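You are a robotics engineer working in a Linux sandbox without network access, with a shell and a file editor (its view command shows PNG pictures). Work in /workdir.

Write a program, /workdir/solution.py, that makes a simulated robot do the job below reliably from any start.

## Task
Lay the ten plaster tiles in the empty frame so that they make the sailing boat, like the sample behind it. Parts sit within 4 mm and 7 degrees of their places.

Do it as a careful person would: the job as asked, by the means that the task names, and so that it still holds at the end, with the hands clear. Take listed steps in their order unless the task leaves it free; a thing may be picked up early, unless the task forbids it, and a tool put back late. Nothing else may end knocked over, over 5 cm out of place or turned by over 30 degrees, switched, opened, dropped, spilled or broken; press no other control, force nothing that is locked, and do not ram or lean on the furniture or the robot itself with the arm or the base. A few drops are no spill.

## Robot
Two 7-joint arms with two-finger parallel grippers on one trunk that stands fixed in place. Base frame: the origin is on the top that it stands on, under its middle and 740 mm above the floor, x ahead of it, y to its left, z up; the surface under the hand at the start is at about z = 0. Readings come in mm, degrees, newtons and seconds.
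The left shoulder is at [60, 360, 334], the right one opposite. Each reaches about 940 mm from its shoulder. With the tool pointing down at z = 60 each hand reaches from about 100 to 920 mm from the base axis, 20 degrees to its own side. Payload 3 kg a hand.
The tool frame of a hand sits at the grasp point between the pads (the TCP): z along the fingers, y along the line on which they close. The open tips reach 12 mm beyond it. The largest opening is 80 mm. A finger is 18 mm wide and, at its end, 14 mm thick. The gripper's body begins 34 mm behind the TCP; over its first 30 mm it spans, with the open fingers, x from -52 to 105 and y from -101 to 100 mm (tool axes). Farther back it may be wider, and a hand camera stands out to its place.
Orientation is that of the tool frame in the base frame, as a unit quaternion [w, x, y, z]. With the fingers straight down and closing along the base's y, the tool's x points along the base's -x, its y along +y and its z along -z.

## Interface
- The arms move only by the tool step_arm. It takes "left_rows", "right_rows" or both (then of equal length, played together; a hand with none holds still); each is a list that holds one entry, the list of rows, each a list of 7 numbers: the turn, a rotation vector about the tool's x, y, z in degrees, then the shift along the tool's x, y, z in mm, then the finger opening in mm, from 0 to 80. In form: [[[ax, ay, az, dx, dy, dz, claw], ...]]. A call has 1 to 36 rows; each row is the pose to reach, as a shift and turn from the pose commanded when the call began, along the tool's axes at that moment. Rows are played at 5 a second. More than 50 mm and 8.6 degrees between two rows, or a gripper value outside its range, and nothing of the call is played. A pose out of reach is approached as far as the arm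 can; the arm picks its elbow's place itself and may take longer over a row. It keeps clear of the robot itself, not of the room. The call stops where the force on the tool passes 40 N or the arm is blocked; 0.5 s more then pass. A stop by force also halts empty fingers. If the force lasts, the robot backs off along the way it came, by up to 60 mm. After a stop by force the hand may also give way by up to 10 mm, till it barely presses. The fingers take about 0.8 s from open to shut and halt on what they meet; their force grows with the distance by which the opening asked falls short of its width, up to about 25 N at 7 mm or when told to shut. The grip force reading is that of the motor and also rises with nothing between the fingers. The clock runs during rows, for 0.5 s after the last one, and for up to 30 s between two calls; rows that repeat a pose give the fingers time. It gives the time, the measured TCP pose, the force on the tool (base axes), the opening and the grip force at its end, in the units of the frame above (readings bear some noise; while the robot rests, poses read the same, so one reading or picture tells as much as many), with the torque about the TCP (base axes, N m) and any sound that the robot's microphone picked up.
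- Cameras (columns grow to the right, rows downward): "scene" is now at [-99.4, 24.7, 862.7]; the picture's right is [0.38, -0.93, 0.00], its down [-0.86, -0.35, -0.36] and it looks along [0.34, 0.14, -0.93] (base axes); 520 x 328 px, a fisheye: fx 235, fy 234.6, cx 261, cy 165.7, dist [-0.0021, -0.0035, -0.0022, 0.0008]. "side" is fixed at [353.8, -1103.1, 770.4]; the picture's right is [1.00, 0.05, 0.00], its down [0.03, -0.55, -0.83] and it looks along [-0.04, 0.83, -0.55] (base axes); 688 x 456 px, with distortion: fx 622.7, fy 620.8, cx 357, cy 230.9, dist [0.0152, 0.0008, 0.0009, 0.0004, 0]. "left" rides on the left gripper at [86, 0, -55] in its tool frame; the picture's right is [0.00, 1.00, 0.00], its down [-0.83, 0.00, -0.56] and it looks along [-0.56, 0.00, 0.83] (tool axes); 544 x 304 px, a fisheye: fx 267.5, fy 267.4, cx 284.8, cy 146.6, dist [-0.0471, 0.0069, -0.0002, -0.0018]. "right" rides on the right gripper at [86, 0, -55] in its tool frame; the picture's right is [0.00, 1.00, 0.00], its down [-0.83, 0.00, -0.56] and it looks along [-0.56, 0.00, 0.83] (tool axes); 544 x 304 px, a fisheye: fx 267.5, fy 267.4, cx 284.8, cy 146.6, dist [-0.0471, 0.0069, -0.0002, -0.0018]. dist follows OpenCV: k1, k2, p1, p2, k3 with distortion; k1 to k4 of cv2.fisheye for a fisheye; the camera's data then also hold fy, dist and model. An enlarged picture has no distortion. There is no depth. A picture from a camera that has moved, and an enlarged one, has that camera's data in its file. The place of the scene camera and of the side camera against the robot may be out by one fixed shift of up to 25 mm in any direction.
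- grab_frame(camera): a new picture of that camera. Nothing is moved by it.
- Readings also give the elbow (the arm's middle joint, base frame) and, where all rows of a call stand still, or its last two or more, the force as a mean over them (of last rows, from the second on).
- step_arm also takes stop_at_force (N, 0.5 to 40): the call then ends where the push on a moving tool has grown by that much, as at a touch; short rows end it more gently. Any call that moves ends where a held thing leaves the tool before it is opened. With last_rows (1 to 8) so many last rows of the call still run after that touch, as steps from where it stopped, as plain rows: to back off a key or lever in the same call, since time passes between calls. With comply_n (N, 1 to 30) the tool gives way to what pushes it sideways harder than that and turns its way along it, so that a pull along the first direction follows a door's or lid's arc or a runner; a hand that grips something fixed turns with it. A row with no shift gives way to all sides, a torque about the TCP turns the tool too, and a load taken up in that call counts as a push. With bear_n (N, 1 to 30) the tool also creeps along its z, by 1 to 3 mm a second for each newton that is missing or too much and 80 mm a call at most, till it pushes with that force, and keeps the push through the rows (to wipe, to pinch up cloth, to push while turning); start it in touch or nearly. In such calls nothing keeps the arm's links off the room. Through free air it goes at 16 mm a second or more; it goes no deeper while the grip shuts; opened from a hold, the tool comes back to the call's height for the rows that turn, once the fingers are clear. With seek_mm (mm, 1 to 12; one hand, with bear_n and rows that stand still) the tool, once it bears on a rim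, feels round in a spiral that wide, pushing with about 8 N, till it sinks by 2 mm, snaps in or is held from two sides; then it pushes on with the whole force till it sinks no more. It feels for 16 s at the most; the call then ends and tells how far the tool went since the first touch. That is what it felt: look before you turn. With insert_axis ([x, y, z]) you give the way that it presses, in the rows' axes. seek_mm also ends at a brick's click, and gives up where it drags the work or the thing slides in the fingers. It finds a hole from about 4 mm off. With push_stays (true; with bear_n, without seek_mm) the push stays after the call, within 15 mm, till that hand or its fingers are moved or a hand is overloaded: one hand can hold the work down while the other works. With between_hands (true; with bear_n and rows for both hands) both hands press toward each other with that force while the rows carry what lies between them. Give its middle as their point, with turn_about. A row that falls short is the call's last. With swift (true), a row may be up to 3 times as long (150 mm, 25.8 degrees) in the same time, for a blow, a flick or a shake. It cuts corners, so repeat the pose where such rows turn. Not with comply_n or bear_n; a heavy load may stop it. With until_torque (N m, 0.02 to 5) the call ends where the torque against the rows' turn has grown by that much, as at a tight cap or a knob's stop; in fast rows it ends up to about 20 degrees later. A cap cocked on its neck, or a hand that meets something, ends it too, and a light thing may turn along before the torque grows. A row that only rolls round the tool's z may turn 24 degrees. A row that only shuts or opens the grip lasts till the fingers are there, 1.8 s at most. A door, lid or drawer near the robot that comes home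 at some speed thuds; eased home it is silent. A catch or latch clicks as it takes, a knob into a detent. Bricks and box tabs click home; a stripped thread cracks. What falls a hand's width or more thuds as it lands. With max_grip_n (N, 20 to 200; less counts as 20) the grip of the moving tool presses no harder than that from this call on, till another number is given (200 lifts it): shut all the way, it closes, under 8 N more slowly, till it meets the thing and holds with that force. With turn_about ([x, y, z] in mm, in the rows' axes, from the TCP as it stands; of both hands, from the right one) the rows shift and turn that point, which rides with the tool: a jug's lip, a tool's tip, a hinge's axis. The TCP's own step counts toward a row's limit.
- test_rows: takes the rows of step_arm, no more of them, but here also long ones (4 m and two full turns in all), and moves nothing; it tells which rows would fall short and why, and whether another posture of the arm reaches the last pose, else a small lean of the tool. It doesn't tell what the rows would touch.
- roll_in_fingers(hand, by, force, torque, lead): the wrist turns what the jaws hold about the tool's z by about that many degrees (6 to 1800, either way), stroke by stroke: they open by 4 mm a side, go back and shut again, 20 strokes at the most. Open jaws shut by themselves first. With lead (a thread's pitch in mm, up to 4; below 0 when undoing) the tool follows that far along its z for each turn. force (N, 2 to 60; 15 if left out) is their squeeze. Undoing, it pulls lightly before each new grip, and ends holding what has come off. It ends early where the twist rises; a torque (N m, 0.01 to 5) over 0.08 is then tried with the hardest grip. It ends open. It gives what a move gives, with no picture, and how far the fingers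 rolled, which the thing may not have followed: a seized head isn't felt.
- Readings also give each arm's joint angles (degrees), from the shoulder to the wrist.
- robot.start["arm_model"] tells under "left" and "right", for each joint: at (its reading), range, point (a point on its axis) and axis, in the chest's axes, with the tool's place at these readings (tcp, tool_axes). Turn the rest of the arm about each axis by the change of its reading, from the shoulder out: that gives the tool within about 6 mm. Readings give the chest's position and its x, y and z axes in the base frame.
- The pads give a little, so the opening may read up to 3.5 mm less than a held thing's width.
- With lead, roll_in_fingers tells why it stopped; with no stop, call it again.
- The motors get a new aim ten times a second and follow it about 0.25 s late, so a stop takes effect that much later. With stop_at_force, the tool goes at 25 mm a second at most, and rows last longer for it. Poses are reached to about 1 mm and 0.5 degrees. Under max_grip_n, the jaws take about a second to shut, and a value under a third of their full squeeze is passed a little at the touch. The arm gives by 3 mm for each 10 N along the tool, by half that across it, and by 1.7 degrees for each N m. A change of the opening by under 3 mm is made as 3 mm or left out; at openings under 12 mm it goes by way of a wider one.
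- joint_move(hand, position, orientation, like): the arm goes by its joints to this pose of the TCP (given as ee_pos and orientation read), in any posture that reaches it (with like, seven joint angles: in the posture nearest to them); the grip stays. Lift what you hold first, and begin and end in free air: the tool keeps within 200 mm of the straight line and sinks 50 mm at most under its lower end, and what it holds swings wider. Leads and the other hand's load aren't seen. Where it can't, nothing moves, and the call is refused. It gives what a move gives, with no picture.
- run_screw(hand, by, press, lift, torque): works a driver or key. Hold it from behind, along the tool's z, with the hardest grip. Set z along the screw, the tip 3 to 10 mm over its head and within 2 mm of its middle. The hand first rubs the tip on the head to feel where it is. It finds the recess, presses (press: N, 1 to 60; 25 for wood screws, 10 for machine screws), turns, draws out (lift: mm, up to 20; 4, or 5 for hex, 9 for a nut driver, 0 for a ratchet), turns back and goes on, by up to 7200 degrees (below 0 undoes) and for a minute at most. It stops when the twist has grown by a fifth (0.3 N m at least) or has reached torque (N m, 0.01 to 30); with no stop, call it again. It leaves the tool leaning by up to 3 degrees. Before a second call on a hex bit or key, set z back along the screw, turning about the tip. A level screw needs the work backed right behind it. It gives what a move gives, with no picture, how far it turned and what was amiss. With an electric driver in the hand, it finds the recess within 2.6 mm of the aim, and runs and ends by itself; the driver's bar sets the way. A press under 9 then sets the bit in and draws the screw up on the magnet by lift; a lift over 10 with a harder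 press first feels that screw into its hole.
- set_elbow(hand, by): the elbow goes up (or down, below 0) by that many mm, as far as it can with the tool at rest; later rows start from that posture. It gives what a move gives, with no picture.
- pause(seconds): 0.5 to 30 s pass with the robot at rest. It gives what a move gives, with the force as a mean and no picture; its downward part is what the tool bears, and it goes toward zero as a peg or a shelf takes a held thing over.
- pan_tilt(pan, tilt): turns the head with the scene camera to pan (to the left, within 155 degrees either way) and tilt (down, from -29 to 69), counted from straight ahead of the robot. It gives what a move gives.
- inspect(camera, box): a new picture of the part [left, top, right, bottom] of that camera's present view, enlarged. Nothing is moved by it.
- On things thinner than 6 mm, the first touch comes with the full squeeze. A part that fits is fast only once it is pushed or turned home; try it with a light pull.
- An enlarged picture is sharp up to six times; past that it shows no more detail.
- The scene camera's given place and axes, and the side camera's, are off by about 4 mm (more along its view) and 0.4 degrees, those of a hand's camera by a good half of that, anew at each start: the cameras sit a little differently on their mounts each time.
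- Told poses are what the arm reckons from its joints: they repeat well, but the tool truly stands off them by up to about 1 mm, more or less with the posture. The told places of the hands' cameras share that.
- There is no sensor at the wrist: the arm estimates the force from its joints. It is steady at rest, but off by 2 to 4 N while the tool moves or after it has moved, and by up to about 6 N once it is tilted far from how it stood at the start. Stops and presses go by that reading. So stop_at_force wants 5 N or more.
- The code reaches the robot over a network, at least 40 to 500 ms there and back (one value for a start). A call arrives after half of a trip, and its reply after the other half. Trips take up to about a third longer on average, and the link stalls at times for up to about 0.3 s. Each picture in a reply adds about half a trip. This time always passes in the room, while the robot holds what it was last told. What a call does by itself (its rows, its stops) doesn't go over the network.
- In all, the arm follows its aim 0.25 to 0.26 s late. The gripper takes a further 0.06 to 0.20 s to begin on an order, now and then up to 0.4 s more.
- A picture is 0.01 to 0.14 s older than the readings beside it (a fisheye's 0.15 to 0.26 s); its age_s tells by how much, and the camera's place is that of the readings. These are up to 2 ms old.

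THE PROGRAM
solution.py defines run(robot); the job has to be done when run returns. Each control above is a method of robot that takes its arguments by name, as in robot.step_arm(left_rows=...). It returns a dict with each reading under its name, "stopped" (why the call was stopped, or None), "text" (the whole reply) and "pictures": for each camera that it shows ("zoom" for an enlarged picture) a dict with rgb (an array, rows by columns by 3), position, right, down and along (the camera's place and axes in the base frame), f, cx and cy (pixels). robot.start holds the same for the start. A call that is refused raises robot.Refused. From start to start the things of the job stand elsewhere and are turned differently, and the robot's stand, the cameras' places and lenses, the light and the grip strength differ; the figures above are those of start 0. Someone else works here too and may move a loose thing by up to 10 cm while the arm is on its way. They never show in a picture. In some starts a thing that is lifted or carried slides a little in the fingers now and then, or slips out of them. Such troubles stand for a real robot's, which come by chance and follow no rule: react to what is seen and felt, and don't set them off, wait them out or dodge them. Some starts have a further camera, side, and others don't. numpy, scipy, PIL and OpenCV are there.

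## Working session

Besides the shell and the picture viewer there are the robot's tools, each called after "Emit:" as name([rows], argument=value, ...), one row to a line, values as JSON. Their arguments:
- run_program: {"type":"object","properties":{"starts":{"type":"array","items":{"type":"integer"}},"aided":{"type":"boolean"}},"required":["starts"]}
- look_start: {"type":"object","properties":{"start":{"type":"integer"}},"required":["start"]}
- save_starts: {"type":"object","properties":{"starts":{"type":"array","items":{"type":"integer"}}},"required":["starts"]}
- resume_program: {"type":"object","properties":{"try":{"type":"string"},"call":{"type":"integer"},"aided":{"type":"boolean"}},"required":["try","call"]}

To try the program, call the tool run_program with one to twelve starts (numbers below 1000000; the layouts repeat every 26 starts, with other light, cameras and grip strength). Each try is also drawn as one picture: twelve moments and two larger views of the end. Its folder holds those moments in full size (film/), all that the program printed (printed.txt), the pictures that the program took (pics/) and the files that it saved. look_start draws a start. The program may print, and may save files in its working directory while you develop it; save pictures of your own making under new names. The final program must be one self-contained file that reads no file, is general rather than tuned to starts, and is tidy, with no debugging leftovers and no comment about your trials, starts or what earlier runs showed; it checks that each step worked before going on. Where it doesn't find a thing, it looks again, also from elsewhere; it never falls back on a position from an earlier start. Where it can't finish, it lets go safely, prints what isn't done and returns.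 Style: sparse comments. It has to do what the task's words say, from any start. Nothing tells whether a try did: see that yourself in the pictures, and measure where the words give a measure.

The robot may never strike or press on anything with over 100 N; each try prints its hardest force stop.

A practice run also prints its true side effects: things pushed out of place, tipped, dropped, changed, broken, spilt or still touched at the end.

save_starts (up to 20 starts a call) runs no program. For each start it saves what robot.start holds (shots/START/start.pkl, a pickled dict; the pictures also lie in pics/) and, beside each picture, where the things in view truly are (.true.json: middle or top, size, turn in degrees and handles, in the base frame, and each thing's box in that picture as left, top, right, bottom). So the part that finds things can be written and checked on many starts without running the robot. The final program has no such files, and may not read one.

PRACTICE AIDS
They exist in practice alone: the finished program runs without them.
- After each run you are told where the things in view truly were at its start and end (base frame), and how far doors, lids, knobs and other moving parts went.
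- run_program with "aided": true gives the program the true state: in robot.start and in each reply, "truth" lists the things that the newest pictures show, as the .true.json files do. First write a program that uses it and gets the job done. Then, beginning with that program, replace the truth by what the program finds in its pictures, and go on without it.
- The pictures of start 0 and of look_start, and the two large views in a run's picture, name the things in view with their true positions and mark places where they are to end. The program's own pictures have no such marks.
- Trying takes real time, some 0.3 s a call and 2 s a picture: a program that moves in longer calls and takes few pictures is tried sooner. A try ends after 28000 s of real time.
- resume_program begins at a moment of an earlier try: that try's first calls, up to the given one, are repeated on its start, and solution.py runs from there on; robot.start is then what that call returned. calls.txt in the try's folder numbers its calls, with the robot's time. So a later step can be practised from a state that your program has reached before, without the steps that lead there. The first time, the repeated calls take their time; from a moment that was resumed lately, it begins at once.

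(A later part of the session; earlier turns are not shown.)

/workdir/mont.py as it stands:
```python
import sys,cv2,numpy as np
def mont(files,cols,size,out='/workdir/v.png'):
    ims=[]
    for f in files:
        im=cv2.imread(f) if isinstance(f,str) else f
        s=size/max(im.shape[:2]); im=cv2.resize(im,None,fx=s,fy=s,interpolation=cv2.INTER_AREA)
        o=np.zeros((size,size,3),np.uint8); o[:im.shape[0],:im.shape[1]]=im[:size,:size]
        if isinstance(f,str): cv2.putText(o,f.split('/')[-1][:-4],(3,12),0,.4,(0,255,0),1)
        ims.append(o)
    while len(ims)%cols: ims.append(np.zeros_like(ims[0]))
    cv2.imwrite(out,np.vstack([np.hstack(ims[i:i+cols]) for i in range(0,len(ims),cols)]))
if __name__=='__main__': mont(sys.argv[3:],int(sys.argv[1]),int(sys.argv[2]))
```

```bash
cd /workdir; cat src/p3_arms.py src/p4_survey.py
```

```text
# ---------------------------------------------------------------- the robot

class Trouble(Exception):
    """A step did not work."""


class NoWay(Trouble):
    """There is no room for a move."""


class Lost(Trouble):
    """A thing has to be found again: a tile that was last known at a place, or else the frame."""

    def __init__(self, text, place=None):
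        super().__init__(text)
        self.place = place


class Arms:
    """The robot's readings, moves and pictures."""

    def __init__(self, robot):
        self.robot, self.now, self.room = robot, robot.start, Room()
        self.aim = {hand: self.at(hand) for hand in HANDS}
        self.opening = dict.fromkeys(HANDS, 80.0)
        self.fix = {camera: np.eye(4) for camera in (*HANDS, 'scene')}
        self.lens = {camera: self.picture(camera) for camera in HANDS}
        self.mount = {hand: np.linalg.inv(self.at(hand)) @ self.lens[hand].told for hand in HANDS}

    def at(self, hand):
        w, x, y, z = self.now[hand + '_orientation']
        return pose(self.now[hand + '_ee_pos'], Rotation.from_quat([x, y, z, w]).as_matrix())

    def joints(self, hand):
        return np.array(self.now[hand + '_joint angles'], float)

    def gap(self, hand):
        return self.now[hand + '_finger_gap']

    def planner(self, hand, load=()):
        return Planner(self.room, hand, load, self.joints(OTHER[hand]))

    def step(self, hand, *poses, opening=None, pace=25.0, rest=1, **options):
        """Short straight moves through the poses; tells whether the last one was reached."""
        if opening is not None:
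            self.opening[hand] = float(np.clip(opening, 0, 80))
        ends = [np.zeros(6)] + [untwist(np.linalg.inv(self.aim[hand]) @ T) for T in poses]
        rows = []
        for a, b in zip(ends, ends[1:]):
            count = max(np.linalg.norm((b - a)[:3]) / pace, np.linalg.norm((b - a)[3:]) / 6, 1)
            rows += list(np.linspace(a, b, int(np.ceil(count)) + 1)[1:])
        rows = [[*map(float, np.roll(row, 3)), self.opening[hand]] for row in rows + ends[-1:] * rest]
        if len(rows) > 36:
            raise Trouble('too far for a short move')
        self.now = self.robot.step_arm(**{hand + '_rows': [rows]}, **options)
        self.aim[hand] = self.aim[hand] @ twist(ends[-1])
        short = untwist(np.linalg.inv(self.aim[hand]) @ self.at(hand))
        reached = not self.now['stopped'] and np.linalg.norm(short[:3]) < 2.5 and np.linalg.norm(short[3:]) < 1.5
        if not reached:
            self.aim[hand] = self.at(hand)
        return reached

    def jaws(self, hand, opening):
        self.step(hand, opening=opening, rest=3)

    def rise(self, hand, z, **options):
        return self.step(hand, raised(self.aim[hand], max(0, z - self.aim[hand][2, 3])), **options)

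    def swing(self, hand, q):
        """Move by the joints; a move that the robot finds no way for is made in parts."""
        T, start = pose(*forward(hand, q)), self.joints(hand)
        x, y, z, w = map(float, Rotation.from_matrix(T[:3, :3]).as_quat())
        try:
            self.now = self.robot.joint_move(hand=hand, position=T[:3, 3].tolist(), orientation=[w, x, y, z], like=q.tolist())
        except self.robot.Refused:
            note('refused leg', hand, start, q, key_of(self.at(hand)), key_of(T))
            if np.abs(q - start).max() > 20:
                self.swing(hand, (start + q) / 2)
                return self.swing(hand, q)
            if not self.step(hand, T):
                raise Trouble('the arm does not get there')
            return
        self.aim[hand] = self.at(hand) if self.now['stopped'] else T
        if self.now['stopped']:
            raise Trouble(f'the arm was stopped: {self.now["stopped"]}')

    def travel(self, hand, T, goal=None, load=()):
        """Go to a pose through free air, with the other arm out of the way."""
        self.park(OTHER[hand])
        _, stops = self.planner(hand, load).route(self.at(hand), T, self.joints(hand), goal)
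        if stops is None:
            raise NoWay('there is no free way')
        for q in stops[1:]:
            self.swing(hand, q)

    def park(self, hand):
        if np.abs(self.joints(hand) - PARKED).max() < 6:
            return
        planner = self.planner(hand)
        if planner.direct(self.joints(hand), PARKED, 40):
            return self.swing(hand, PARKED)
        _, stops = planner.route(self.at(hand), pose(*forward(hand, PARKED)), self.joints(hand), PARKED)
        if stops is None:
            raise NoWay('there is no free way to the side')
        for q in stops[1:]:
            self.swing(hand, q)

    def fingers(self, hand):
        """The fingers and the gripper's body, as things that hide the view."""
        T, g = self.at(hand) @ ACROSS, self.gap(hand) / 2
        finger = np.array([(g - 1.5, -36), (g + 28, -36), (g + 16, 13), (g - 1.5, 13)])
        return [(T, finger, -11, 11), (T, finger[::-1] * (-1, 1), -11, 11), (T, rect(104, 33) - (0, 66), -27, 27)]

    def picture(self, camera):
        return View(self.robot.grab_frame(camera=camera)['pictures'][camera], self.fix[camera])

    def close_up(self, camera, points):
        """An enlarged picture of the part of the view that holds the points."""
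        lens = self.lens[camera]
        if camera in HANDS:
            lens.T = self.at(camera) @ self.mount[camera]
        uv, size = lens.project(points), np.array(lens.rgb.shape[1::-1])
        low = np.clip(uv.min(0), 0, size - 60)
        high = np.clip(uv.max(0), low + 60, size)
        reply = self.robot.inspect(camera=camera, box=[int(v) for v in (*low, *high)])
        return View(reply['pictures']['zoom'], self.fix[camera])


def around(T, radius):
    return np.vstack([at_height(rosette(6, radius, radius) + T[:2, 3], T[2, 3] + z) for z in (0, RELIEF)])


# ---------------------------------------------------------------- what stands where

ON_TABLE, ON_FLOOR, TIPPED = (3, 3, 0.4, 0.1, 0.1, 5), (2, 2, 0.5, 0.5, 0.5, 3), (3, 3, 3, 6, 6, 5)
FRAME_SPREAD = (2, 2, 0.5, 0.15, 0.15, 1)


def offset(A, B):
    """Distance and angle between two poses."""
    v = untwist(np.linalg.inv(A) @ B)
    return np.linalg.norm(v[:3]), np.linalg.norm(v[3:])


class Table:
    """The places of the sample, the frame and the tiles, and the ways to find them. Laid tiles count from the frame."""

    def __init__(self, arms):
        self.arms, self.room = arms, arms.room
        self.frame = self.sample = None
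        self.loose, self.laid = {}, {}

    def places(self):
        return {**self.loose, **{tile: self.frame @ T for tile, T in self.laid.items()}}

    def missing(self):
        return [tile for tile in TILES if tile not in self.places()]

    def on_frame(self, tile, T, spare=0.0):
        return gap_between(outline_at(T, tile.outline), outline_at(self.frame, FRAME_OUT)) < spare

    def blind(self, hand=None, near=None, but=None):
        """Things that hide the view."""
        solids = [Sample.solid(self.sample)] + (self.arms.fingers(hand) if hand else [])
        return solids + [solid for tile, T in self.places().items() for solid in tile.solids(T)
                         if tile is not but and near is not None and offset(T, near)[0] < 130]

    def update_room(self, but=None):
        self.room.solids = FIXTURES + [Sample.solid(self.sample)]
        self.room.low = [(self.frame, FRAME_OUT, 0, FLOOR + RELIEF)]
        self.room.low += [(T, tile.outline, 0, RELIEF) for tile, T in self.loose.items() if tile is not but]

    def scene_views(self, pan=0):
        for hand in HANDS:
            self.arms.park(hand)
        self.arms.robot.pan_tilt(pan=pan, tilt=68)
        self.arms.robot.pause(seconds=0.5)
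        self.arms.lens['scene'] = self.arms.picture('scene')
        return [self.arms.close_up('scene', at_height(rect(340, 270) + (370, y), 0)) for y in (-280, 70, 420)]

    def find_sample(self, views):
        guesses = [m for view in views for m in Chart(view, (300, -400), (950, 550), 2.5).sample_guesses()]
        score, T = max(guesses, key=lambda m: m[0], default=(0, None))
        if score < 0.05:
            raise Trouble('the sample is not in sight')
        self.sample = T

    def find_frame(self, views):
        blind = self.blind()
        found = [best_fit([view], Frame, Chart(view, (40, -400), (620, 500), 2.5, blind).frame_guesses(),
                          (8, 8, 15, 0.3, 0.3, 4), (8, 4, 2), blind) for view in views]
        quality, T = max(found, key=lambda m: m[0])
        note('scene frame', quality)
        if quality < 0.35:
            raise Trouble('the frame is not in sight')
        upright = yaw_of(self.sample if self.frame is None else self.frame)
        self.frame = flat(*T[:2, 3], upright + wrap(2 * (yaw_of(T) - upright)) / 2)
        self.update_room()
        return T[:3, 3]

    def find_tiles(self, views, blind):
        """Note where the pictures show the missing tiles; a place goes to the tile that fits it best."""
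        found = []
        for view in views:
            chart = Chart(view, (-40, -620), (700, 720), 1.5, blind)
            found += [(*best_fit([view], tile, chart.tile_guesses(tile), ON_TABLE, (4, 2, 1.5), blind), tile)
                      for tile in self.missing()]
        for quality, T, tile in sorted(found, key=lambda m: -m[0]):
            if quality > 0.45 and tile not in self.loose and not self.on_frame(tile, T, -3):
                if all(offset(T, other)[0] > 22 for other in self.places().values()):
                    note('found', tile.name, quality, T[:2, 3])
                    self.loose[tile] = level(T)

    def survey(self):
        for hand in HANDS:
            self.arms.rise(hand, 380)
            self.arms.swing(hand, PARKED)
        views = self.scene_views()
        self.find_sample(views)
        seen = self.find_frame(views)
        for hand in HANDS:
            self.calibrate(hand)
        for view in views:
            view.T = pose(self.frame[:3, 3] - seen) @ view.T
        self.arms.fix['scene'] = np.linalg.inv(views[0].told) @ views[0].T
        self.find_sample(views)
        self.find_tiles(views, self.blind())
        self.room.limit = np.array([self.sample[0, 3] + 150, max([510] + [T[1, 3] + 150 for T in self.loose.values()])])

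    def lookouts(self, hand, xy):
        """Easy poses from which the hand camera shows a place, from different sides, with their awkwardness."""
        planner, found, chosen = Planner(self.room, hand), [], []
        for yaw in range(0, 360, 30):
            options = [flat(*xy, yaw) @ tool(ahead, 0, z, 0) for ahead, z in product((-35, 0, 40), (130, 170))]
            found.append(min(((planner.ease(T), yaw, T) for T in options), key=lambda m: m[0]))
        for ease, yaw, T in sorted(found, key=lambda m: m[0]):
            if ease < np.inf and all(abs(wrap(yaw - other)) > 80 for _, other, _ in chosen):
                chosen.append((ease, yaw, T))
        return [(ease, T) for ease, _, T in chosen[:3]]

    def look_round(self, place, radius, hand=None):
        """Close pictures of a place from up to three sides, each with the hand that took it."""
        options = {h: self.lookouts(h, place[:2, 3]) for h in ([hand] if hand else HANDS)}
        hand = max(options, key=lambda h: sum(1 / (1 + ease) for ease, _ in options[h]))
        for _, T in options[hand]:
            try:
                self.arms.travel(hand, T)
            except NoWay:
                continue
            self.arms.step(hand, opening=80)
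            yield hand, self.arms.close_up(hand, around(place, radius))

    def frame_in(self, view, blind, reach=12):
        """The frame as a hand camera shows it, within reach of where it was: quality, pose."""
        xy, steps = self.frame[:2, 3], np.arange(-(reach // 45), reach // 45 + 1) * 45
        chart = Chart(view, xy - 160 - reach, xy + 160 + reach, 2.0, blind)
        guesses = [m for shift in product(steps, steps)
                   for m in chart.match(Frame, xy + shift, yaw_of(self.frame), min(reach, 24), min(reach / 2, 35))]
        return best_fit([view], Frame, guesses, (5, 5, 3, 0.6, 0.6, 3), (6, 3, 1.5, 0.8), blind)

    def calibrate(self, hand):
        """Find how the hand camera really sits, from views of the frame."""
        told, seen = [], []
        for _, view in self.look_round(self.frame, 150, hand):
            quality, T = self.frame_in(view, self.blind(hand), 50)
            if quality > 0.4:
                told.append(view.told)
                seen.append(np.linalg.inv(view.T) @ T)
                self.frame = level(T)
        corners = at_height(FRAME_OUT, RIM)

        def misses(x):
            wanted = carry(self.frame @ flat(*x[6:]), corners)
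            return np.r_[np.ravel([carry(a @ twist(x[:6]) @ b, corners) - wanted for a, b in zip(told, seen)]),
                         x[:6] / (5, 5, 5, 0.5, 0.5, 0.5)]

        x = least_squares(misses, np.zeros(9), loss='soft_l1').x
        note('calibrated', hand, x, np.abs(misses(x)[:-6]).max(initial=0), len(seen))
        if len(seen) < 2 or np.abs(misses(x)[:-6]).max() > 2.5:
            raise Trouble(f'the {hand} camera gives no steady view of the frame')
        self.arms.fix[hand], self.frame = twist(x[:6]), self.frame @ flat(*x[6:])

    def follow_frame(self, hand, blind, close=None):
        """Measure the frame from where the hand is; tells how far it lay from where it was thought to be."""
        old, views = self.frame, [close] * bool(close) + [self.arms.picture(hand)]
        T, share, doubt = fit(views, Frame, level(old), FRAME_SPREAD, (3, 1.5, 0.8), blind + self.blind(hand, old))
        colours = Chart(views[-1], old[:2, 3] - 170, old[:2, 3] + 170, 2.0, blind + self.blind(hand)).agreement(Frame, T[None])[0]
        note('frame', share, colours, untwist(np.linalg.inv(old) @ T), doubt)
        if share < 0.55 or colours < 0.15:
            quality, T = self.frame_in(views[-1], blind + self.blind(hand), 110)
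            note('frame again', quality, None if T is None else untwist(np.linalg.inv(old) @ T))
            if quality < 0.3:
                raise Lost('the frame is not where it was')
        self.frame = T if offset(old, T)[0] < 4 else level(T)
        self.update_room()
        return max(offset(old, T))

    def look_at(self, hand, tile):
        """Find a loose tile again from close by; tells how far it lay from where it was thought to be."""
        T = self.loose.pop(tile)
        blind, lying = self.blind(hand), T[2, 3] < 1
        for view in (lambda: self.arms.close_up(hand, around(T, tile.size + 40)), lambda: self.arms.picture(hand)):
            view = view()
            chart = Chart(view, T[:2, 3] - 170, T[:2, 3] + 170, 1.0, blind)
            guesses = [(chart.agreement(tile, T[None])[0], T)]
            if lying:
                guesses += chart.match(tile, T[:2, 3], yaw_of(T), 12, 20) + chart.tile_guesses(tile)
            guesses = [m for m in guesses if all(offset(m[1], other)[0] > 15 for other in self.places().values())]
            quality, seen = best_fit([view], tile, guesses, ON_TABLE if lying else (2, 2, 0.6, 1, 1, 3), (3, 1.5, 0.8), blind)
            note('look', tile.name, quality, None if seen is None else untwist(np.linalg.inv(T) @ seen))
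            if quality > (0.3 if seen is not None and max(offset(T, seen)) < 10 else 0.5):
                self.loose[tile] = level(seen) if lying else seen
                return max(offset(T, seen))
        raise Lost(f'the {tile.name} is not where it was', T)

    def locate(self, place):
        """Look round a place for missing tiles, however they lie on other things."""
        views, charts = [], []
        for hand, view in self.look_round(place, 130):
            views.append(view)
            charts.append(Chart(view, place[:2, 3] - 170, place[:2, 3] + 170, 1.0, self.blind(hand)))
        for tile in self.missing() if views else ():
            guesses = []
            for chart in charts:
                for _, T in chart.tile_guesses(tile):
                    ray = chart.view.eye - T[:3, 3] - (0, 0, RELIEF)
                    poses = np.array([pose(ray * z / ray[2]) @ T for z in range(0, 44, 4)])
                    scores = np.prod([other.agreement(tile, poses) for other in charts], 0)
                    guesses.append((scores.max(), poses[scores.argmax()]))
            guesses = [m for m in guesses if all(offset(m[1], other)[0] > 10 for other in self.places().values())]
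            guesses = [tumble(charts, tile, T) for _, T in sorted(guesses, key=lambda m: -m[0])[:4]]
            quality, T = best_fit(views, tile, guesses, TIPPED, (3, 2, 1.2, 0.8), self.blind())
            note('locate', tile.name, quality, [round(m[0], 2) for m in guesses], None if T is None else untwist(T), None if T is None else tilt_of(T))
            if quality > 0.3 and max(offset(self.frame @ tile.home, T)) < 3:
                self.laid[tile] = level(np.linalg.inv(self.frame) @ T, FLOOR)
            elif quality > 0.3:
                self.loose[tile] = level(T) if T[2, 3] < 2 and tilt_of(T) < 3 else T

    def search(self, hint=None):
        """Look for the missing tiles: near the hint, from the head, on the frame, then with each hand from above."""
        if hint is not None:
            self.locate(hint)
        if self.missing():
            views = self.scene_views()
            self.find_frame(views)
            self.find_tiles(views, self.blind())
        if self.missing():
            self.locate(self.frame)
        for turn, hand in product((10, -25, 40), HANDS):
            if self.missing():
                for arm in HANDS:
                    self.arms.park(arm)
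                self.arms.swing(hand, np.array([turn / 3, -25, 0, 125, 0, 122, turn], float))
                self.arms.jaws(hand, 80)
                views = [self.arms.close_up(hand, around(flat(270, -y * MIRROR[hand][1], 0), 250)) for y in (400, 150)]
                self.find_tiles(views, self.blind(hand))
                self.arms.swing(hand, PARKED)

    def check(self, hand, view, tiles):
        """Measure laid tiles in a picture of the frame; gives those that it shows to sit right."""
        chart, good = Chart(view, self.frame[:2, 3] - 150, self.frame[:2, 3] + 150, 1.0, self.blind(hand)), []
        for tile in tiles:
            T = self.frame @ self.laid[tile]
            blind = self.blind(hand) + [solid for other, at in self.places().items() if other is not tile
                                        for solid in other.solids(at)[1:]]
            seen, share, doubt = fit([view], tile, T, ON_FLOOR, (2, 1, 0.7), blind)
            colours = chart.agreement(tile, seen[None])[0]
            shift, turn = offset(self.frame @ tile.home, seen)
            note('  check', tile.name[:12], share, colours, untwist(np.linalg.inv(self.frame @ tile.home) @ seen), untwist(np.linalg.inv(T) @ seen)[:2], doubt[:2])
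            if share > 0.5 and colours > 0.1 and doubt[:2].max() < 0.8 and shift < 3.4 and turn < 4:
                good.append(tile)
                if share > 0.7 and doubt[:2].max() < 0.45:
                    self.laid[tile] = level(np.linalg.inv(self.frame) @ seen, FLOOR)
        return good

    def inspect(self, tiles):
        """Make sure from up to three sides that these tiles sit right; those that don't count as missing."""
        tiles = [tile for tile in tiles if tile in self.laid]
        for hand, view in self.look_round(self.frame, 140):
            self.follow_frame(hand, [], view)
            good = self.check(hand, view, tiles)
            tiles = [tile for tile in tiles if tile not in good]
            if not tiles:
                return
        for tile in tiles:
            del self.laid[tile]
        raise Lost('a tile does not sit right', self.frame)
```

```bash
cd /workdir; cat src/p5_job.py; cat dev/tail.py; cat dev/util.py
```

```text
# ---------------------------------------------------------------- the job

# Outer tiles first, so that each finds an open side.
ORDER = [TILES[i] for i in (0, 1, 2, 5, 6, 3, 7, 4, 9, 8)]
GRIPPED, SLID = (1.5, 3, 0.3, 0.3, 0.3, 5), (0.4, 0.7, 3, 0.5, 2, 1.5)


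def hover(T):
    return level(T, max(LIFT, T[2, 3] + 30 + 50 * np.sin(np.radians(tilt_of(T)))))


class Job:
    def __init__(self, robot):
        self.arms = Arms(robot)
        self.table, self.room = Table(self.arms), self.arms.room
        self.hand = self.tile = self.grip = None
        self.held = self.gripped = self.origin = self.width = None
        self.failed = Counter()

    # Choosing how to move a tile.

    def stances(self, tile, T, grips):
        """The hands and grips that can take a tile at this pose or set it down there, each with its awkwardness."""
        found = {}
        for hand, grip in product(HANDS, grips):
            planner = Planner(self.room, hand, grip.load)
            strain = planner.ease(T @ grip.T)
            if strain < np.inf:
                strain += planner.ease(hover(T) @ grip.T)
            if strain < np.inf:
                found[hand, grip] = (strain / 2 + grip.flaw + 2 * self.failed[tile, hand, grip]
                                     + max(0, 2.5 - self.crowding(tile, grip, T)))
        return found

    def crowding(self, tile, grip, T):
        """How far the fingers stay from what stands higher than their tips."""
        fingers, tips = grip.fingers(T, 2.5), T[2, 3] + SLAB
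        things = [outline_at(at, other.knob if at[2, 3] + SLAB < tips + 1 else other.outline)
                  for other, at in self.table.places().items() if other is not tile and at[2, 3] + RELIEF > tips]
        if tips < RIM:
            things.append(outline_at(self.table.frame, FRAME_OUT))
        return min((gap_between(fingers, thing) for thing in things), default=99)

    def carries(self, tile, offers, tries=8):
        """The best of the offers (awkwardness, hand, grip, target) for which there is a way."""
        found = []
        for strain, hand, grip, target in sorted(offers, key=lambda m: m[0])[:tries]:
            A, B = hover(self.table.loose[tile]) @ grip.T, hover(target) @ grip.T
            cost, stops = Planner(self.room, hand, grip.load).route(A, B)
            if stops is not None:
                found.append((strain + cost / 200 + 0.7 * (hand != self.hand), hand, grip, stops[0], target))
            if len(found) == 2:
                break
        return min(found, key=lambda m: m[0])[1:] if found else None

    def ways_home(self, tile, T):
        home = self.table.frame @ tile.home
        place = self.stances(tile, home, [grip for grip in firm_grips(tile) if self.crowding(tile, grip, home) > -1.5])
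        pick = self.stances(tile, T, {grip for _, grip in place})
        return [(pick[hand, grip] + place[hand, grip] - grip.flaw, hand, grip, home) for hand, grip in place if (hand, grip) in pick]

    def free_spots(self, tile, near):
        others = [outline_at(T, other.outline) for other, T in self.table.loose.items() if other is not tile]
        others.append(outline_at(self.table.frame, FRAME_OUT))
        spots = np.array(list(product(range(190, 471, 35), range(-315, 316, 35))), float)
        spots = spots[np.min([outside(poly, spots) for poly in others], 0) > max(tile.size, 45) + 12]
        spots = spots[self.room.distance(at_height(spots, 60)) > 110]
        return spots[np.argsort(np.linalg.norm(spots - near[:2, 3], axis=1) + 0.8 * np.abs(spots[:, 1]))]

    def plan(self, tile):
        """Hand, grip, posture and target for the tile's next move: home, or a spot from where it can go home."""
        self.table.update_room(tile)
        T = self.table.loose[tile]
        blocked = any(self.table.on_frame(other, at) and offset(at, self.table.frame @ tile.home)[0] < tile.size + other.size
                      for other, at in self.table.loose.items() if other is not tile)
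        way = None if blocked else self.carries(tile, self.ways_home(tile, T))
        if way or blocked and not self.table.on_frame(tile, T):
            return way
        pick = self.stances(tile, T, firm_grips(tile)) or self.stances(tile, T, fetching_grips(tile))
        pick = sorted(pick.items(), key=lambda m: m[1])[:4]
        for xy in self.free_spots(tile, T)[:24:2] if pick else ():
            offers = []
            for turn in (0, 45, -45, 90, -90):
                spot = flat(*xy, yaw_of(T) + turn)
                onward = min((m[0] for m in self.ways_home(tile, spot)), default=np.inf) + abs(turn) / 90
                offers += [(strain + onward + Planner(self.room, hand, grip.load).ease(spot @ grip.T), hand, grip, spot)
                           for (hand, grip), strain in pick if onward < np.inf]
            way = self.carries(tile, [m for m in offers if m[0] < np.inf], 4)
            if way:
                return way

    def seats(self):
        """Where on the frame the tile has most room to go down, and where it then leaves most room for the rest."""
        tile, laid = self.tile, self.table.laid
        shifts = np.array(list(product(np.arange(-4, 4.1, 0.2), repeat=2)))
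        outline, far = outline_at(tile.home, tile.outline), np.linalg.norm(shifts, axis=1)
        gaps = [-outside(FRAME_IN, outline + shifts[:, None]).max(1)]
        gaps += [gap_between(outline, outline_at(T, other.outline), shifts) for other, T in laid.items()]
        room = np.min(gaps, 0)
        wanted = sum(np.exp(-gap_between(outline, outline_at(other.home, other.outline), shifts).clip(0) / 1.5)
                     for other in TILES if other is not tile and other not in laid)
        seat = shifts[np.argmin(wanted + 0.03 * far ** 2 + 5 * np.maximum(0, 0.3 - room) + np.maximum(0, far - 1.8))]
        entry = shifts[np.argmax(np.minimum(room, 3) - 0.08 * np.linalg.norm(shifts - seat, axis=1))]
        note('seats', entry, seat, room[np.abs(shifts - entry).sum(1).argmin()], room[np.abs(shifts - seat).sum(1).argmin()])
        return entry, seat

    # Moving a tile.

    def lying(self):
        return self.arms.at(self.hand) @ self.held

    def shift(self, *poses, **options):
        """Short moves of the held tile."""
        reached = self.arms.step(self.hand, *[T @ np.linalg.inv(self.held) for T in poses], **options)
        self.check_grip()
        return reached

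    def check_grip(self):
        if self.arms.gap(self.hand) < self.width - 6:
            place, self.held = level(self.lying()), None
            raise Lost(f'the {self.tile.name} slipped out', place)

    def pick(self):
        arms, hand, tile, grip = self.arms, self.hand, self.tile, self.grip
        T = self.origin = self.table.loose[tile]
        G = T @ grip.T
        opening = grip.width + 5 + 2 * np.clip(self.crowding(tile, grip, T), 0.5, 8.5)
        if not arms.step(hand, raised(G, hover(T)[2, 3] - T[2, 3] - 8), T @ pose((0, 0, 15)) @ grip.T, opening=opening):
            raise Trouble('the hand did not get to the tile')
        arms.step(hand, G, pace=5, stop_at_force=8)
        if offset(G, arms.at(hand))[0] > 3:
            raise Trouble('the fingers met something')
        arms.jaws(hand, 0)
        self.width = arms.gap(hand)
        note('grip', self.width, grip.width, untwist(np.linalg.inv(G) @ arms.at(hand)), arms.now[hand + '_contact_force'])
        if not grip.width - 7 < self.width < grip.width + 5:
            raise Trouble('the fingers did not close on the relief')
        view = arms.close_up(hand, around(T, tile.size + 8))
        seen, share, doubt = fit([view], tile, T, GRIPPED, (3, 1.5, 0.8), arms.fingers(hand), grip.pinch)
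        note('gripped', share, untwist(np.linalg.inv(T @ grip.pinch) @ seen @ grip.pinch), doubt)
        self.held = self.gripped = np.linalg.inv(arms.at(hand)) @ (seen if share > 0.5 else T)
        del self.table.loose[tile]
        self.shift(raised(T, 16), raised(hover(T), 1), pace=15)

    def sight(self):
        """Measure how the tile sits in the fingers now; it may have slid down."""
        arms, T = self.arms, self.arms.at(self.hand) @ self.gripped
        self.check_grip()
        view = arms.close_up(self.hand, around(T, self.tile.size + 10))
        found = [fit([view], self.tile, raised(T, -drop), SLID, (2.5, 1.5, 0.8), arms.fingers(self.hand), self.grip.pinch)
                 for drop in (0, 3, 6, 9)]
        seen, share, doubt = max(found, key=lambda m: m[1] - 0.01 * offset(T, m[0])[0])
        note('held', share, untwist(np.linalg.inv(T @ self.grip.pinch) @ seen @ self.grip.pinch), doubt, np.array([m[1] for m in found]))
        if share > 0.45:
            self.held = np.linalg.inv(arms.at(self.hand)) @ seen
        return view, share > 0.45

    def carry_to(self, T):
        self.table.update_room()
        self.arms.travel(self.hand, hover(T) @ np.linalg.inv(self.held), load=self.grip.load)
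        self.shift()

    def release(self):
        arms, hand = self.arms, self.hand
        arms.jaws(hand, self.width + 6)
        self.held = None
        arms.step(hand, raised(arms.aim[hand], 14), pace=7, rest=0)
        arms.rise(hand, 85, opening=80)

    def set_down(self, spot):
        self.carry_to(spot)
        self.sight()
        self.shift(raised(spot, LIFT - 5), raised(spot, 42))
        self.shift(raised(spot, -0.3), pace=5, stop_at_force=8)
        if self.lying()[2, 3] > 9:
            self.shift(hover(spot))
            raise NoWay('the spot is taken')
        self.table.loose[self.tile] = spot
        self.release()

    def insert(self):
        table, tile = self.table, self.tile

        def above(xy, z):
            return table.frame @ pose((*xy, z)) @ tile.home

        def measure():
            view, seen = self.sight()
            moved = table.follow_frame(self.hand, tile.solids(self.lying()), view)
            if not seen:
                raise Trouble('the tile is not seen in the fingers')
            return moved

        for _ in range(3):
            self.carry_to(table.frame @ tile.home)
            if measure() < 4:
                break
        else:
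            raise Lost('the frame is not seen steadily')
        entry, seat = self.seats()
        for aside in ((0, 0), (0, 0), (1.2, 0), (-1.2, 0)):
            self.shift(above(entry, 30), above(entry, 18), pace=12, rest=2)
            if measure() > 4:
                self.shift(hover(self.lying()))
                raise Lost('the frame has moved')
            way = entry + rot(2, self.grip.yaw)[:2, :2] @ aside
            self.shift(above(way, 17), above(way, 1.5), pace=4, stop_at_force=9)
            depth = (np.linalg.inv(above(way, 0)) @ self.lying())[2, 3]
            note('down', depth, untwist(np.linalg.inv(above(way, 0)) @ self.lying()), self.arms.now[self.hand + '_contact_force'])
            if depth < 6:
                self.shift(above(seat, max(1, depth - 1)), above(seat, max(0, depth - 2.5)), pace=1.5)
                note('seated', untwist(np.linalg.inv(above(seat, 0)) @ self.lying()), self.arms.now[self.hand + '_contact_force'])
                table.laid[tile] = pose((*seat, 0)) @ tile.home
                return self.release()
        self.shift(hover(self.lying()))
        raise Trouble('the tile does not go in')

    def move(self, posture, target):
        arms, table, hand, tile = self.arms, self.table, self.hand, self.tile
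        arms.travel(hand, hover(table.loose[tile]) @ self.grip.T, posture)
        arms.step(hand, opening=80)
        if table.look_at(hand, tile) > 6:
            return
        self.pick()
        if target[2, 3] < FLOOR / 2:
            return self.set_down(target)
        self.insert()
        view = arms.close_up(hand, around(table.frame, 140))
        table.follow_frame(hand, [], view)
        if tile not in table.check(hand, view, list(table.laid)):
            table.inspect([tile])

    def advance(self):
        """Make the next move; tiles that lie astray on the frame come first, the topmost before the others."""
        loose = self.table.loose
        tiles = [tile for tile in ORDER if tile in loose]
        for tile in sorted(tiles, key=lambda tile: -loose[tile][2, 3] - self.table.on_frame(tile, loose[tile])):
            way = self.plan(tile)
            if way:
                self.tile, (self.hand, self.grip, posture, target) = tile, way
                note('plan', tile.name, self.hand, self.grip.yaw, key_of(self.grip.T)[4], posture, target[:3, 3])
                try:
                    return self.move(posture, target)
                except Trouble as trouble:
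                    self.failed[tile, self.hand, self.grip] += not isinstance(trouble, Lost)
                    raise
            note('no plan', tile.name)
        raise Trouble('no tile can be taken')

    def free_hands(self):
        """Set down what is held and bring the hands up."""
        arms, table = self.arms, self.table
        if self.held is not None:
            self.shift(rest=3)
            self.shift(hover(self.lying()) if self.lying()[2, 3] < LIFT - 8 else self.lying())
            spots = [flat(*xy, yaw_of(T)) for xy in self.free_spots(self.tile, self.lying())[:6] for T in (self.lying(), self.origin)]
            for spot in [level(self.origin)] * (not table.on_frame(self.tile, self.origin, 15)) + spots:
                try:
                    return self.set_down(spot)
                except NoWay:
                    continue
            self.shift(level(self.lying()), pace=5, stop_at_force=8)
            self.release()
        for hand in HANDS:
            if arms.at(hand)[2, 3] < 65:
                arms.jaws(hand, arms.gap(hand) + 6)
                arms.rise(hand, 85)

    def work(self):
        table, setbacks, lost = self.table, 0, None
        surveyed = False
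        while setbacks < 5:
            try:
                self.free_hands()
                if not surveyed:
                    table.survey()
                    surveyed = True
                if lost and lost.place is None:
                    table.find_frame(table.scene_views())
                if table.missing() and (lost or not table.loose):
                    table.search(lost and lost.place)
                lost = None
                if table.loose:
                    self.advance()
                elif table.missing():
                    raise Trouble('a tile is not in sight')
                else:
                    return table.inspect(TILES)
            except (Trouble, self.arms.robot.Refused) as trouble:
                note('TROUBLE', trouble)
                print(f'Trying again: {trouble}.')
                setbacks += 1
                lost = trouble if isinstance(trouble, Lost) else lost


def run(robot):
    job = Job(robot)
    job.work()
    try:
        job.free_hands()
        for hand in HANDS:
            job.arms.park(hand)
    except (Trouble, robot.Refused) as trouble:
        print(f'The hands are not back at the sides: {trouble}.')
    left = [tile.name for tile in TILES if tile not in job.table.laid]
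    print('Not laid: ' + ', '.join(left) + '.' if left else 'All ten tiles are laid.')


import time as _time, traceback as _tb
np.set_printoptions(precision=2, suppress=True, linewidth=220)
_log = None
_state = {'n': 0, 'pics': 0, 't': 0}
def note(*a):
    global _log
    if _log is None: _log = open('log.txt', 'w')
    print(f"[{_state['n']} p{_state['pics']} {_state['t']:.0f}s]", *[round(float(v), 2) if isinstance(v, (float, np.floating)) else v for v in a], file=_log, flush=True)
class _Spy:
    def __init__(s, r): s._r = r; s.start = r.start; s.Refused = r.Refused
    def __getattr__(s, name):
        def call(**k):
            _state['n'] += 1
            try: r = getattr(s._r, name)(**k)
            except s.Refused as e:
                note('REFUSED', name, e); raise
            _state['pics'] += len(r.get('pictures') or {}); _state['t'] = r.get('time', _state['t'])
            if r.get('stopped'): note('STOPPED', name, r['stopped'][:110])
            if 'sound' in r or 'thud' in r['text']: note('SOUND', r.get('sound'), r['text'][-200:])
            if name == 'joint_move':
                d = np.abs(np.array(r[k['hand'] + '_joint angles']) - k['like']).max()
                if d > 15: note('posture off', np.array(r[k['hand'] + '_joint angles']), np.array(k['like']))
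            return r
        return call
import pickle as _pk
_fits = []
_fit = fit
def fit(views, thing, T0, spread, reaches=(3, 1.5, 0.8), blind=(), pinch=None):
    r = _fit(views, thing, T0, spread, reaches, blind, pinch)
    if views[0].eye[2] < 400:
        _fits.append(dict(n=_state['n'], views=[(v.told, v.T, v.f, v.centre) for v in views], thing=TILES.index(thing) if thing in TILES else -1,
                          T0=T0, spread=spread, reaches=reaches, blind=list(blind), aloft=pinch is not None, pinch=pinch, out=r))
    return r
_run = run
def run(robot):
    try: _run(_Spy(robot))
    except Exception:
        note(_tb.format_exc()); print(_tb.format_exc()[-200:])
    _pk.dump(_fits, open('fits.pkl', 'wb'))
import glob,json,pickle,sys,time
import numpy as np, cv2
sys.path.insert(0,'/workdir')
from mont import mont
np.set_printoptions(precision=2,suppress=True,linewidth=200)
def load(*parts):
    g={}
    exec(compile(''.join(open(f).read() for f in sorted(glob.glob('/workdir/src/p*.py')) if not parts or f.split('/')[-1][1] in parts),'SRC','exec'),g); return g
KEY=['sea85','sea95','wave45','wave44','hull108','sky56','sky88','sky73','sail60','sail47']
def truth(s):
    T={}
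    for f in glob.glob(f'/workdir/shots/{s%26}/pics/*.true.json'):
        for t in json.load(open(f))['things']: T[t['name'].split()[0]+str(int(t['size'][0]))]=t
    return T
def tile_pose(g,i,t):
    tile=g['TILES'][i]; o=g['grown'](g['grown'](tile.outline,-1.5),0); c=(o.min(0)+o.max(0))/2
    return g['flat'](*t['centre'][:2],t['yaw'])@g['pose']((*-c,0))
def draw(g,view,items,z=2):
    im=cv2.resize(np.uint8(view.rgb)[:,:,::-1],None,fx=z,fy=z,interpolation=cv2.INTER_CUBIC)
    for thing,T in items:
        for poly,h in thing.rims:
            for p in view.project(g['carry'](T,g['at_height'](g['along_outline'](poly,4,0)[0],h-.55))):
                if np.abs(p).max()<3000: cv2.circle(im,tuple(int(round(v)) for v in (p+.5)*z-.5),1,(0,255,0),-1)
    return im
def pic(g,run,n,fix=None):
    f=glob.glob(f'/workdir/runs/{run}*/pics/{n:03d}_*.png')[0] if isinstance(n,int) else n
    d=json.load(open(f[:-4]+'.json')); d['rgb']=cv2.imread(f)[:,:,::-1]
    return g['View'](d) if fix is None else g['View'](d,fix)
def fits(g,run):
    d=glob.glob(f'/workdir/runs/{run}*')[0]
    metas=[(f,json.load(open(f))) for f in sorted(glob.glob(d+'/pics/*.json')) if 'true' not in f]
    for r in pickle.load(open(d+'/fits.pkl','rb')):
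        def get(r=r):
            out=[]
            for told,T,f,c in r['views']:
                fn=min(metas,key=lambda m:np.abs(np.array(m[1]['position'])-told[:3,3]).sum()+abs(m[1]['f']-f[0])+abs(m[1]['cx']-c[0])+np.abs(np.array(m[1]['along'])-told[:3,2]).sum()*100)[0]
                v=pic(g,run,fn[:-5]+'.png'); v.T=T; v.file=fn; out.append(v)
            return out
        r['get']=get; r['obj']=g['Frame'] if r['thing']<0 else g['TILES'][r['thing']]
        yield r
```

```bash
cd /workdir; cat lg.sh; cat t17.py; cat t9.py; ls shots; ls runs | tail -20; ls shots/3 shots/3/pics
```

```text
# short digest of a run's log
for d in "$@"; do echo "== $d"; grep -E 'TROUBLE|STOPPED|REFUSED|SOUND|refused|locate|again|no plan|Traceback|Error|posture off' $d/log.txt | sed 's/  */ /g' | cut -c1-${W:-190} | head -${N:-14}; done
from dev.util import *
g=load(); globals().update({k:v for k,v in g.items() if not k.startswith('__')})
SL=(0.4,0.7,2.5,0.5,4,1.5)
n=0
for run in sys.argv[1:]:
    last=None; s0=0; prev=-9
    for r in fits(g,run):
        if not r['aloft']: continue
        if r['spread'][0]>1:
            vs=r['get'](); S,s0,d=fit(vs,r['obj'],r['T0'],r['spread'],r['reaches'],r['blind'],r['pinch']); C=np.linalg.inv(vs[0].T)@S; continue
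        if r['n']==last: continue
        last=r['n']
        if r['n']-prev<5: prev=r['n']; continue
        prev=r['n']
        vs=r['get'](); P=r['pinch']; T=vs[0].T@C; t=time.time()
        res=[]
        for drop,tip in product((0,3,6),(0,-6,6,-13,13)):
            Tg=raised(T@P@twist([0,0,0,0,tip,0])@np.linalg.inv(P),-drop)
            S,s,d=fit(vs,r['obj'],Tg,SL,(2.5,1.5,.8),r['blind'],P)
            res.append((s,untwist(np.linalg.inv(T@P)@S@P)))
        h0=res[0]; b=max(res,key=lambda m:m[0]-0.008*abs(m[1][2])-0.004*abs(m[1][4]))
        alt=max([m[0] for m in res if abs(m[1][2]-b[1][2])>2 or abs(m[1][4]-b[1][4])>4],default=0); n+=1
        if h0[0]<0.85 or np.abs(b[1][[2,4]]/(1,2)).max()>1.2 or alt>b[0]-.1:
            print(run[-7:],r['n'],r['thing'],'grip %.2f h0 %.2f'%(s0,h0[0]),h0[1][[2,4]].round(1),'best %.2f'%b[0],b[1].round(1),'alt %.2f'%alt)
print(n)
import sys; sys.path.insert(0,'dev')
from util import *
g=load('0','1','2'); globals().update(g)
for s in range(26):
    T=truth(s); room=Room(); S=T.get('sample202',{'centre':[600,80],'yaw':-90})
    room.solids.append(Sample.solid(flat(*S['centre'][:2],S['yaw'])))
    P=[tile_pose(g,i,T[k]) for i,k in enumerate(KEY)]
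    room.limit=np.array([S['centre'][0]+150,max(510,max(p[1,3] for p in P)+150)])
    for i,tile in enumerate(TILES):
        room.low=[(p,t.outline,0,24) for p,t in zip(P,TILES) if t is not tile]+[(flat(*T['plaque202']['centre'][:2],T['plaque202']['yaw']),FRAME_OUT,0,24)]
        for kind in (firm_grips,fetching_grips):
            c=[]; t=time.time()
            for h,gr in product(HANDS,kind(tile)):
                pl=Planner(room,h); A=P[i]@gr.T
                q,st=pl.options(A)
                if len(q):
                    e=pl.ease(raised(A,48)); k=st.argmin()
                    if e<np.inf: c.append(((st[k]+e)/2+gr.flaw,h,q[k],gr.yaw,key_of(A)[4],gr.holds))
            c.sort(key=lambda m:m[0])
            if kind==fetching_grips: print(s,i,P[i][:2,3].round(),len(c),*([round(c[0][0],1),c[0][1],c[0][2].round().astype(int),c[0][3],round(c[0][4]),c[0][5]] if c else []),round(time.time()-t,1))
            if c: break
0
1
10
11
12
13
14
15
16
17
18
19
2
20
21
22
23
24
25
3
4
5
6
7
8
9
009_start22
009_start3
009_start7
009_start9
010_start1
011_start1
012_start13
013_start13
014_start13
015_start13
016_start0
017_start0
018_start0
019_start1
019_start13
019_start2
019_start3
019_start4
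019_start5
020_start17
shots/3:
pics
start.pkl

shots/3/pics:
000_left.json
000_left.png
000_left.true.json
000_right.json
000_right.png
000_right.true.json
000_scene.json
000_scene.png
000_scene.true.json
000_side.json
000_side.png
000_side.true.json
```

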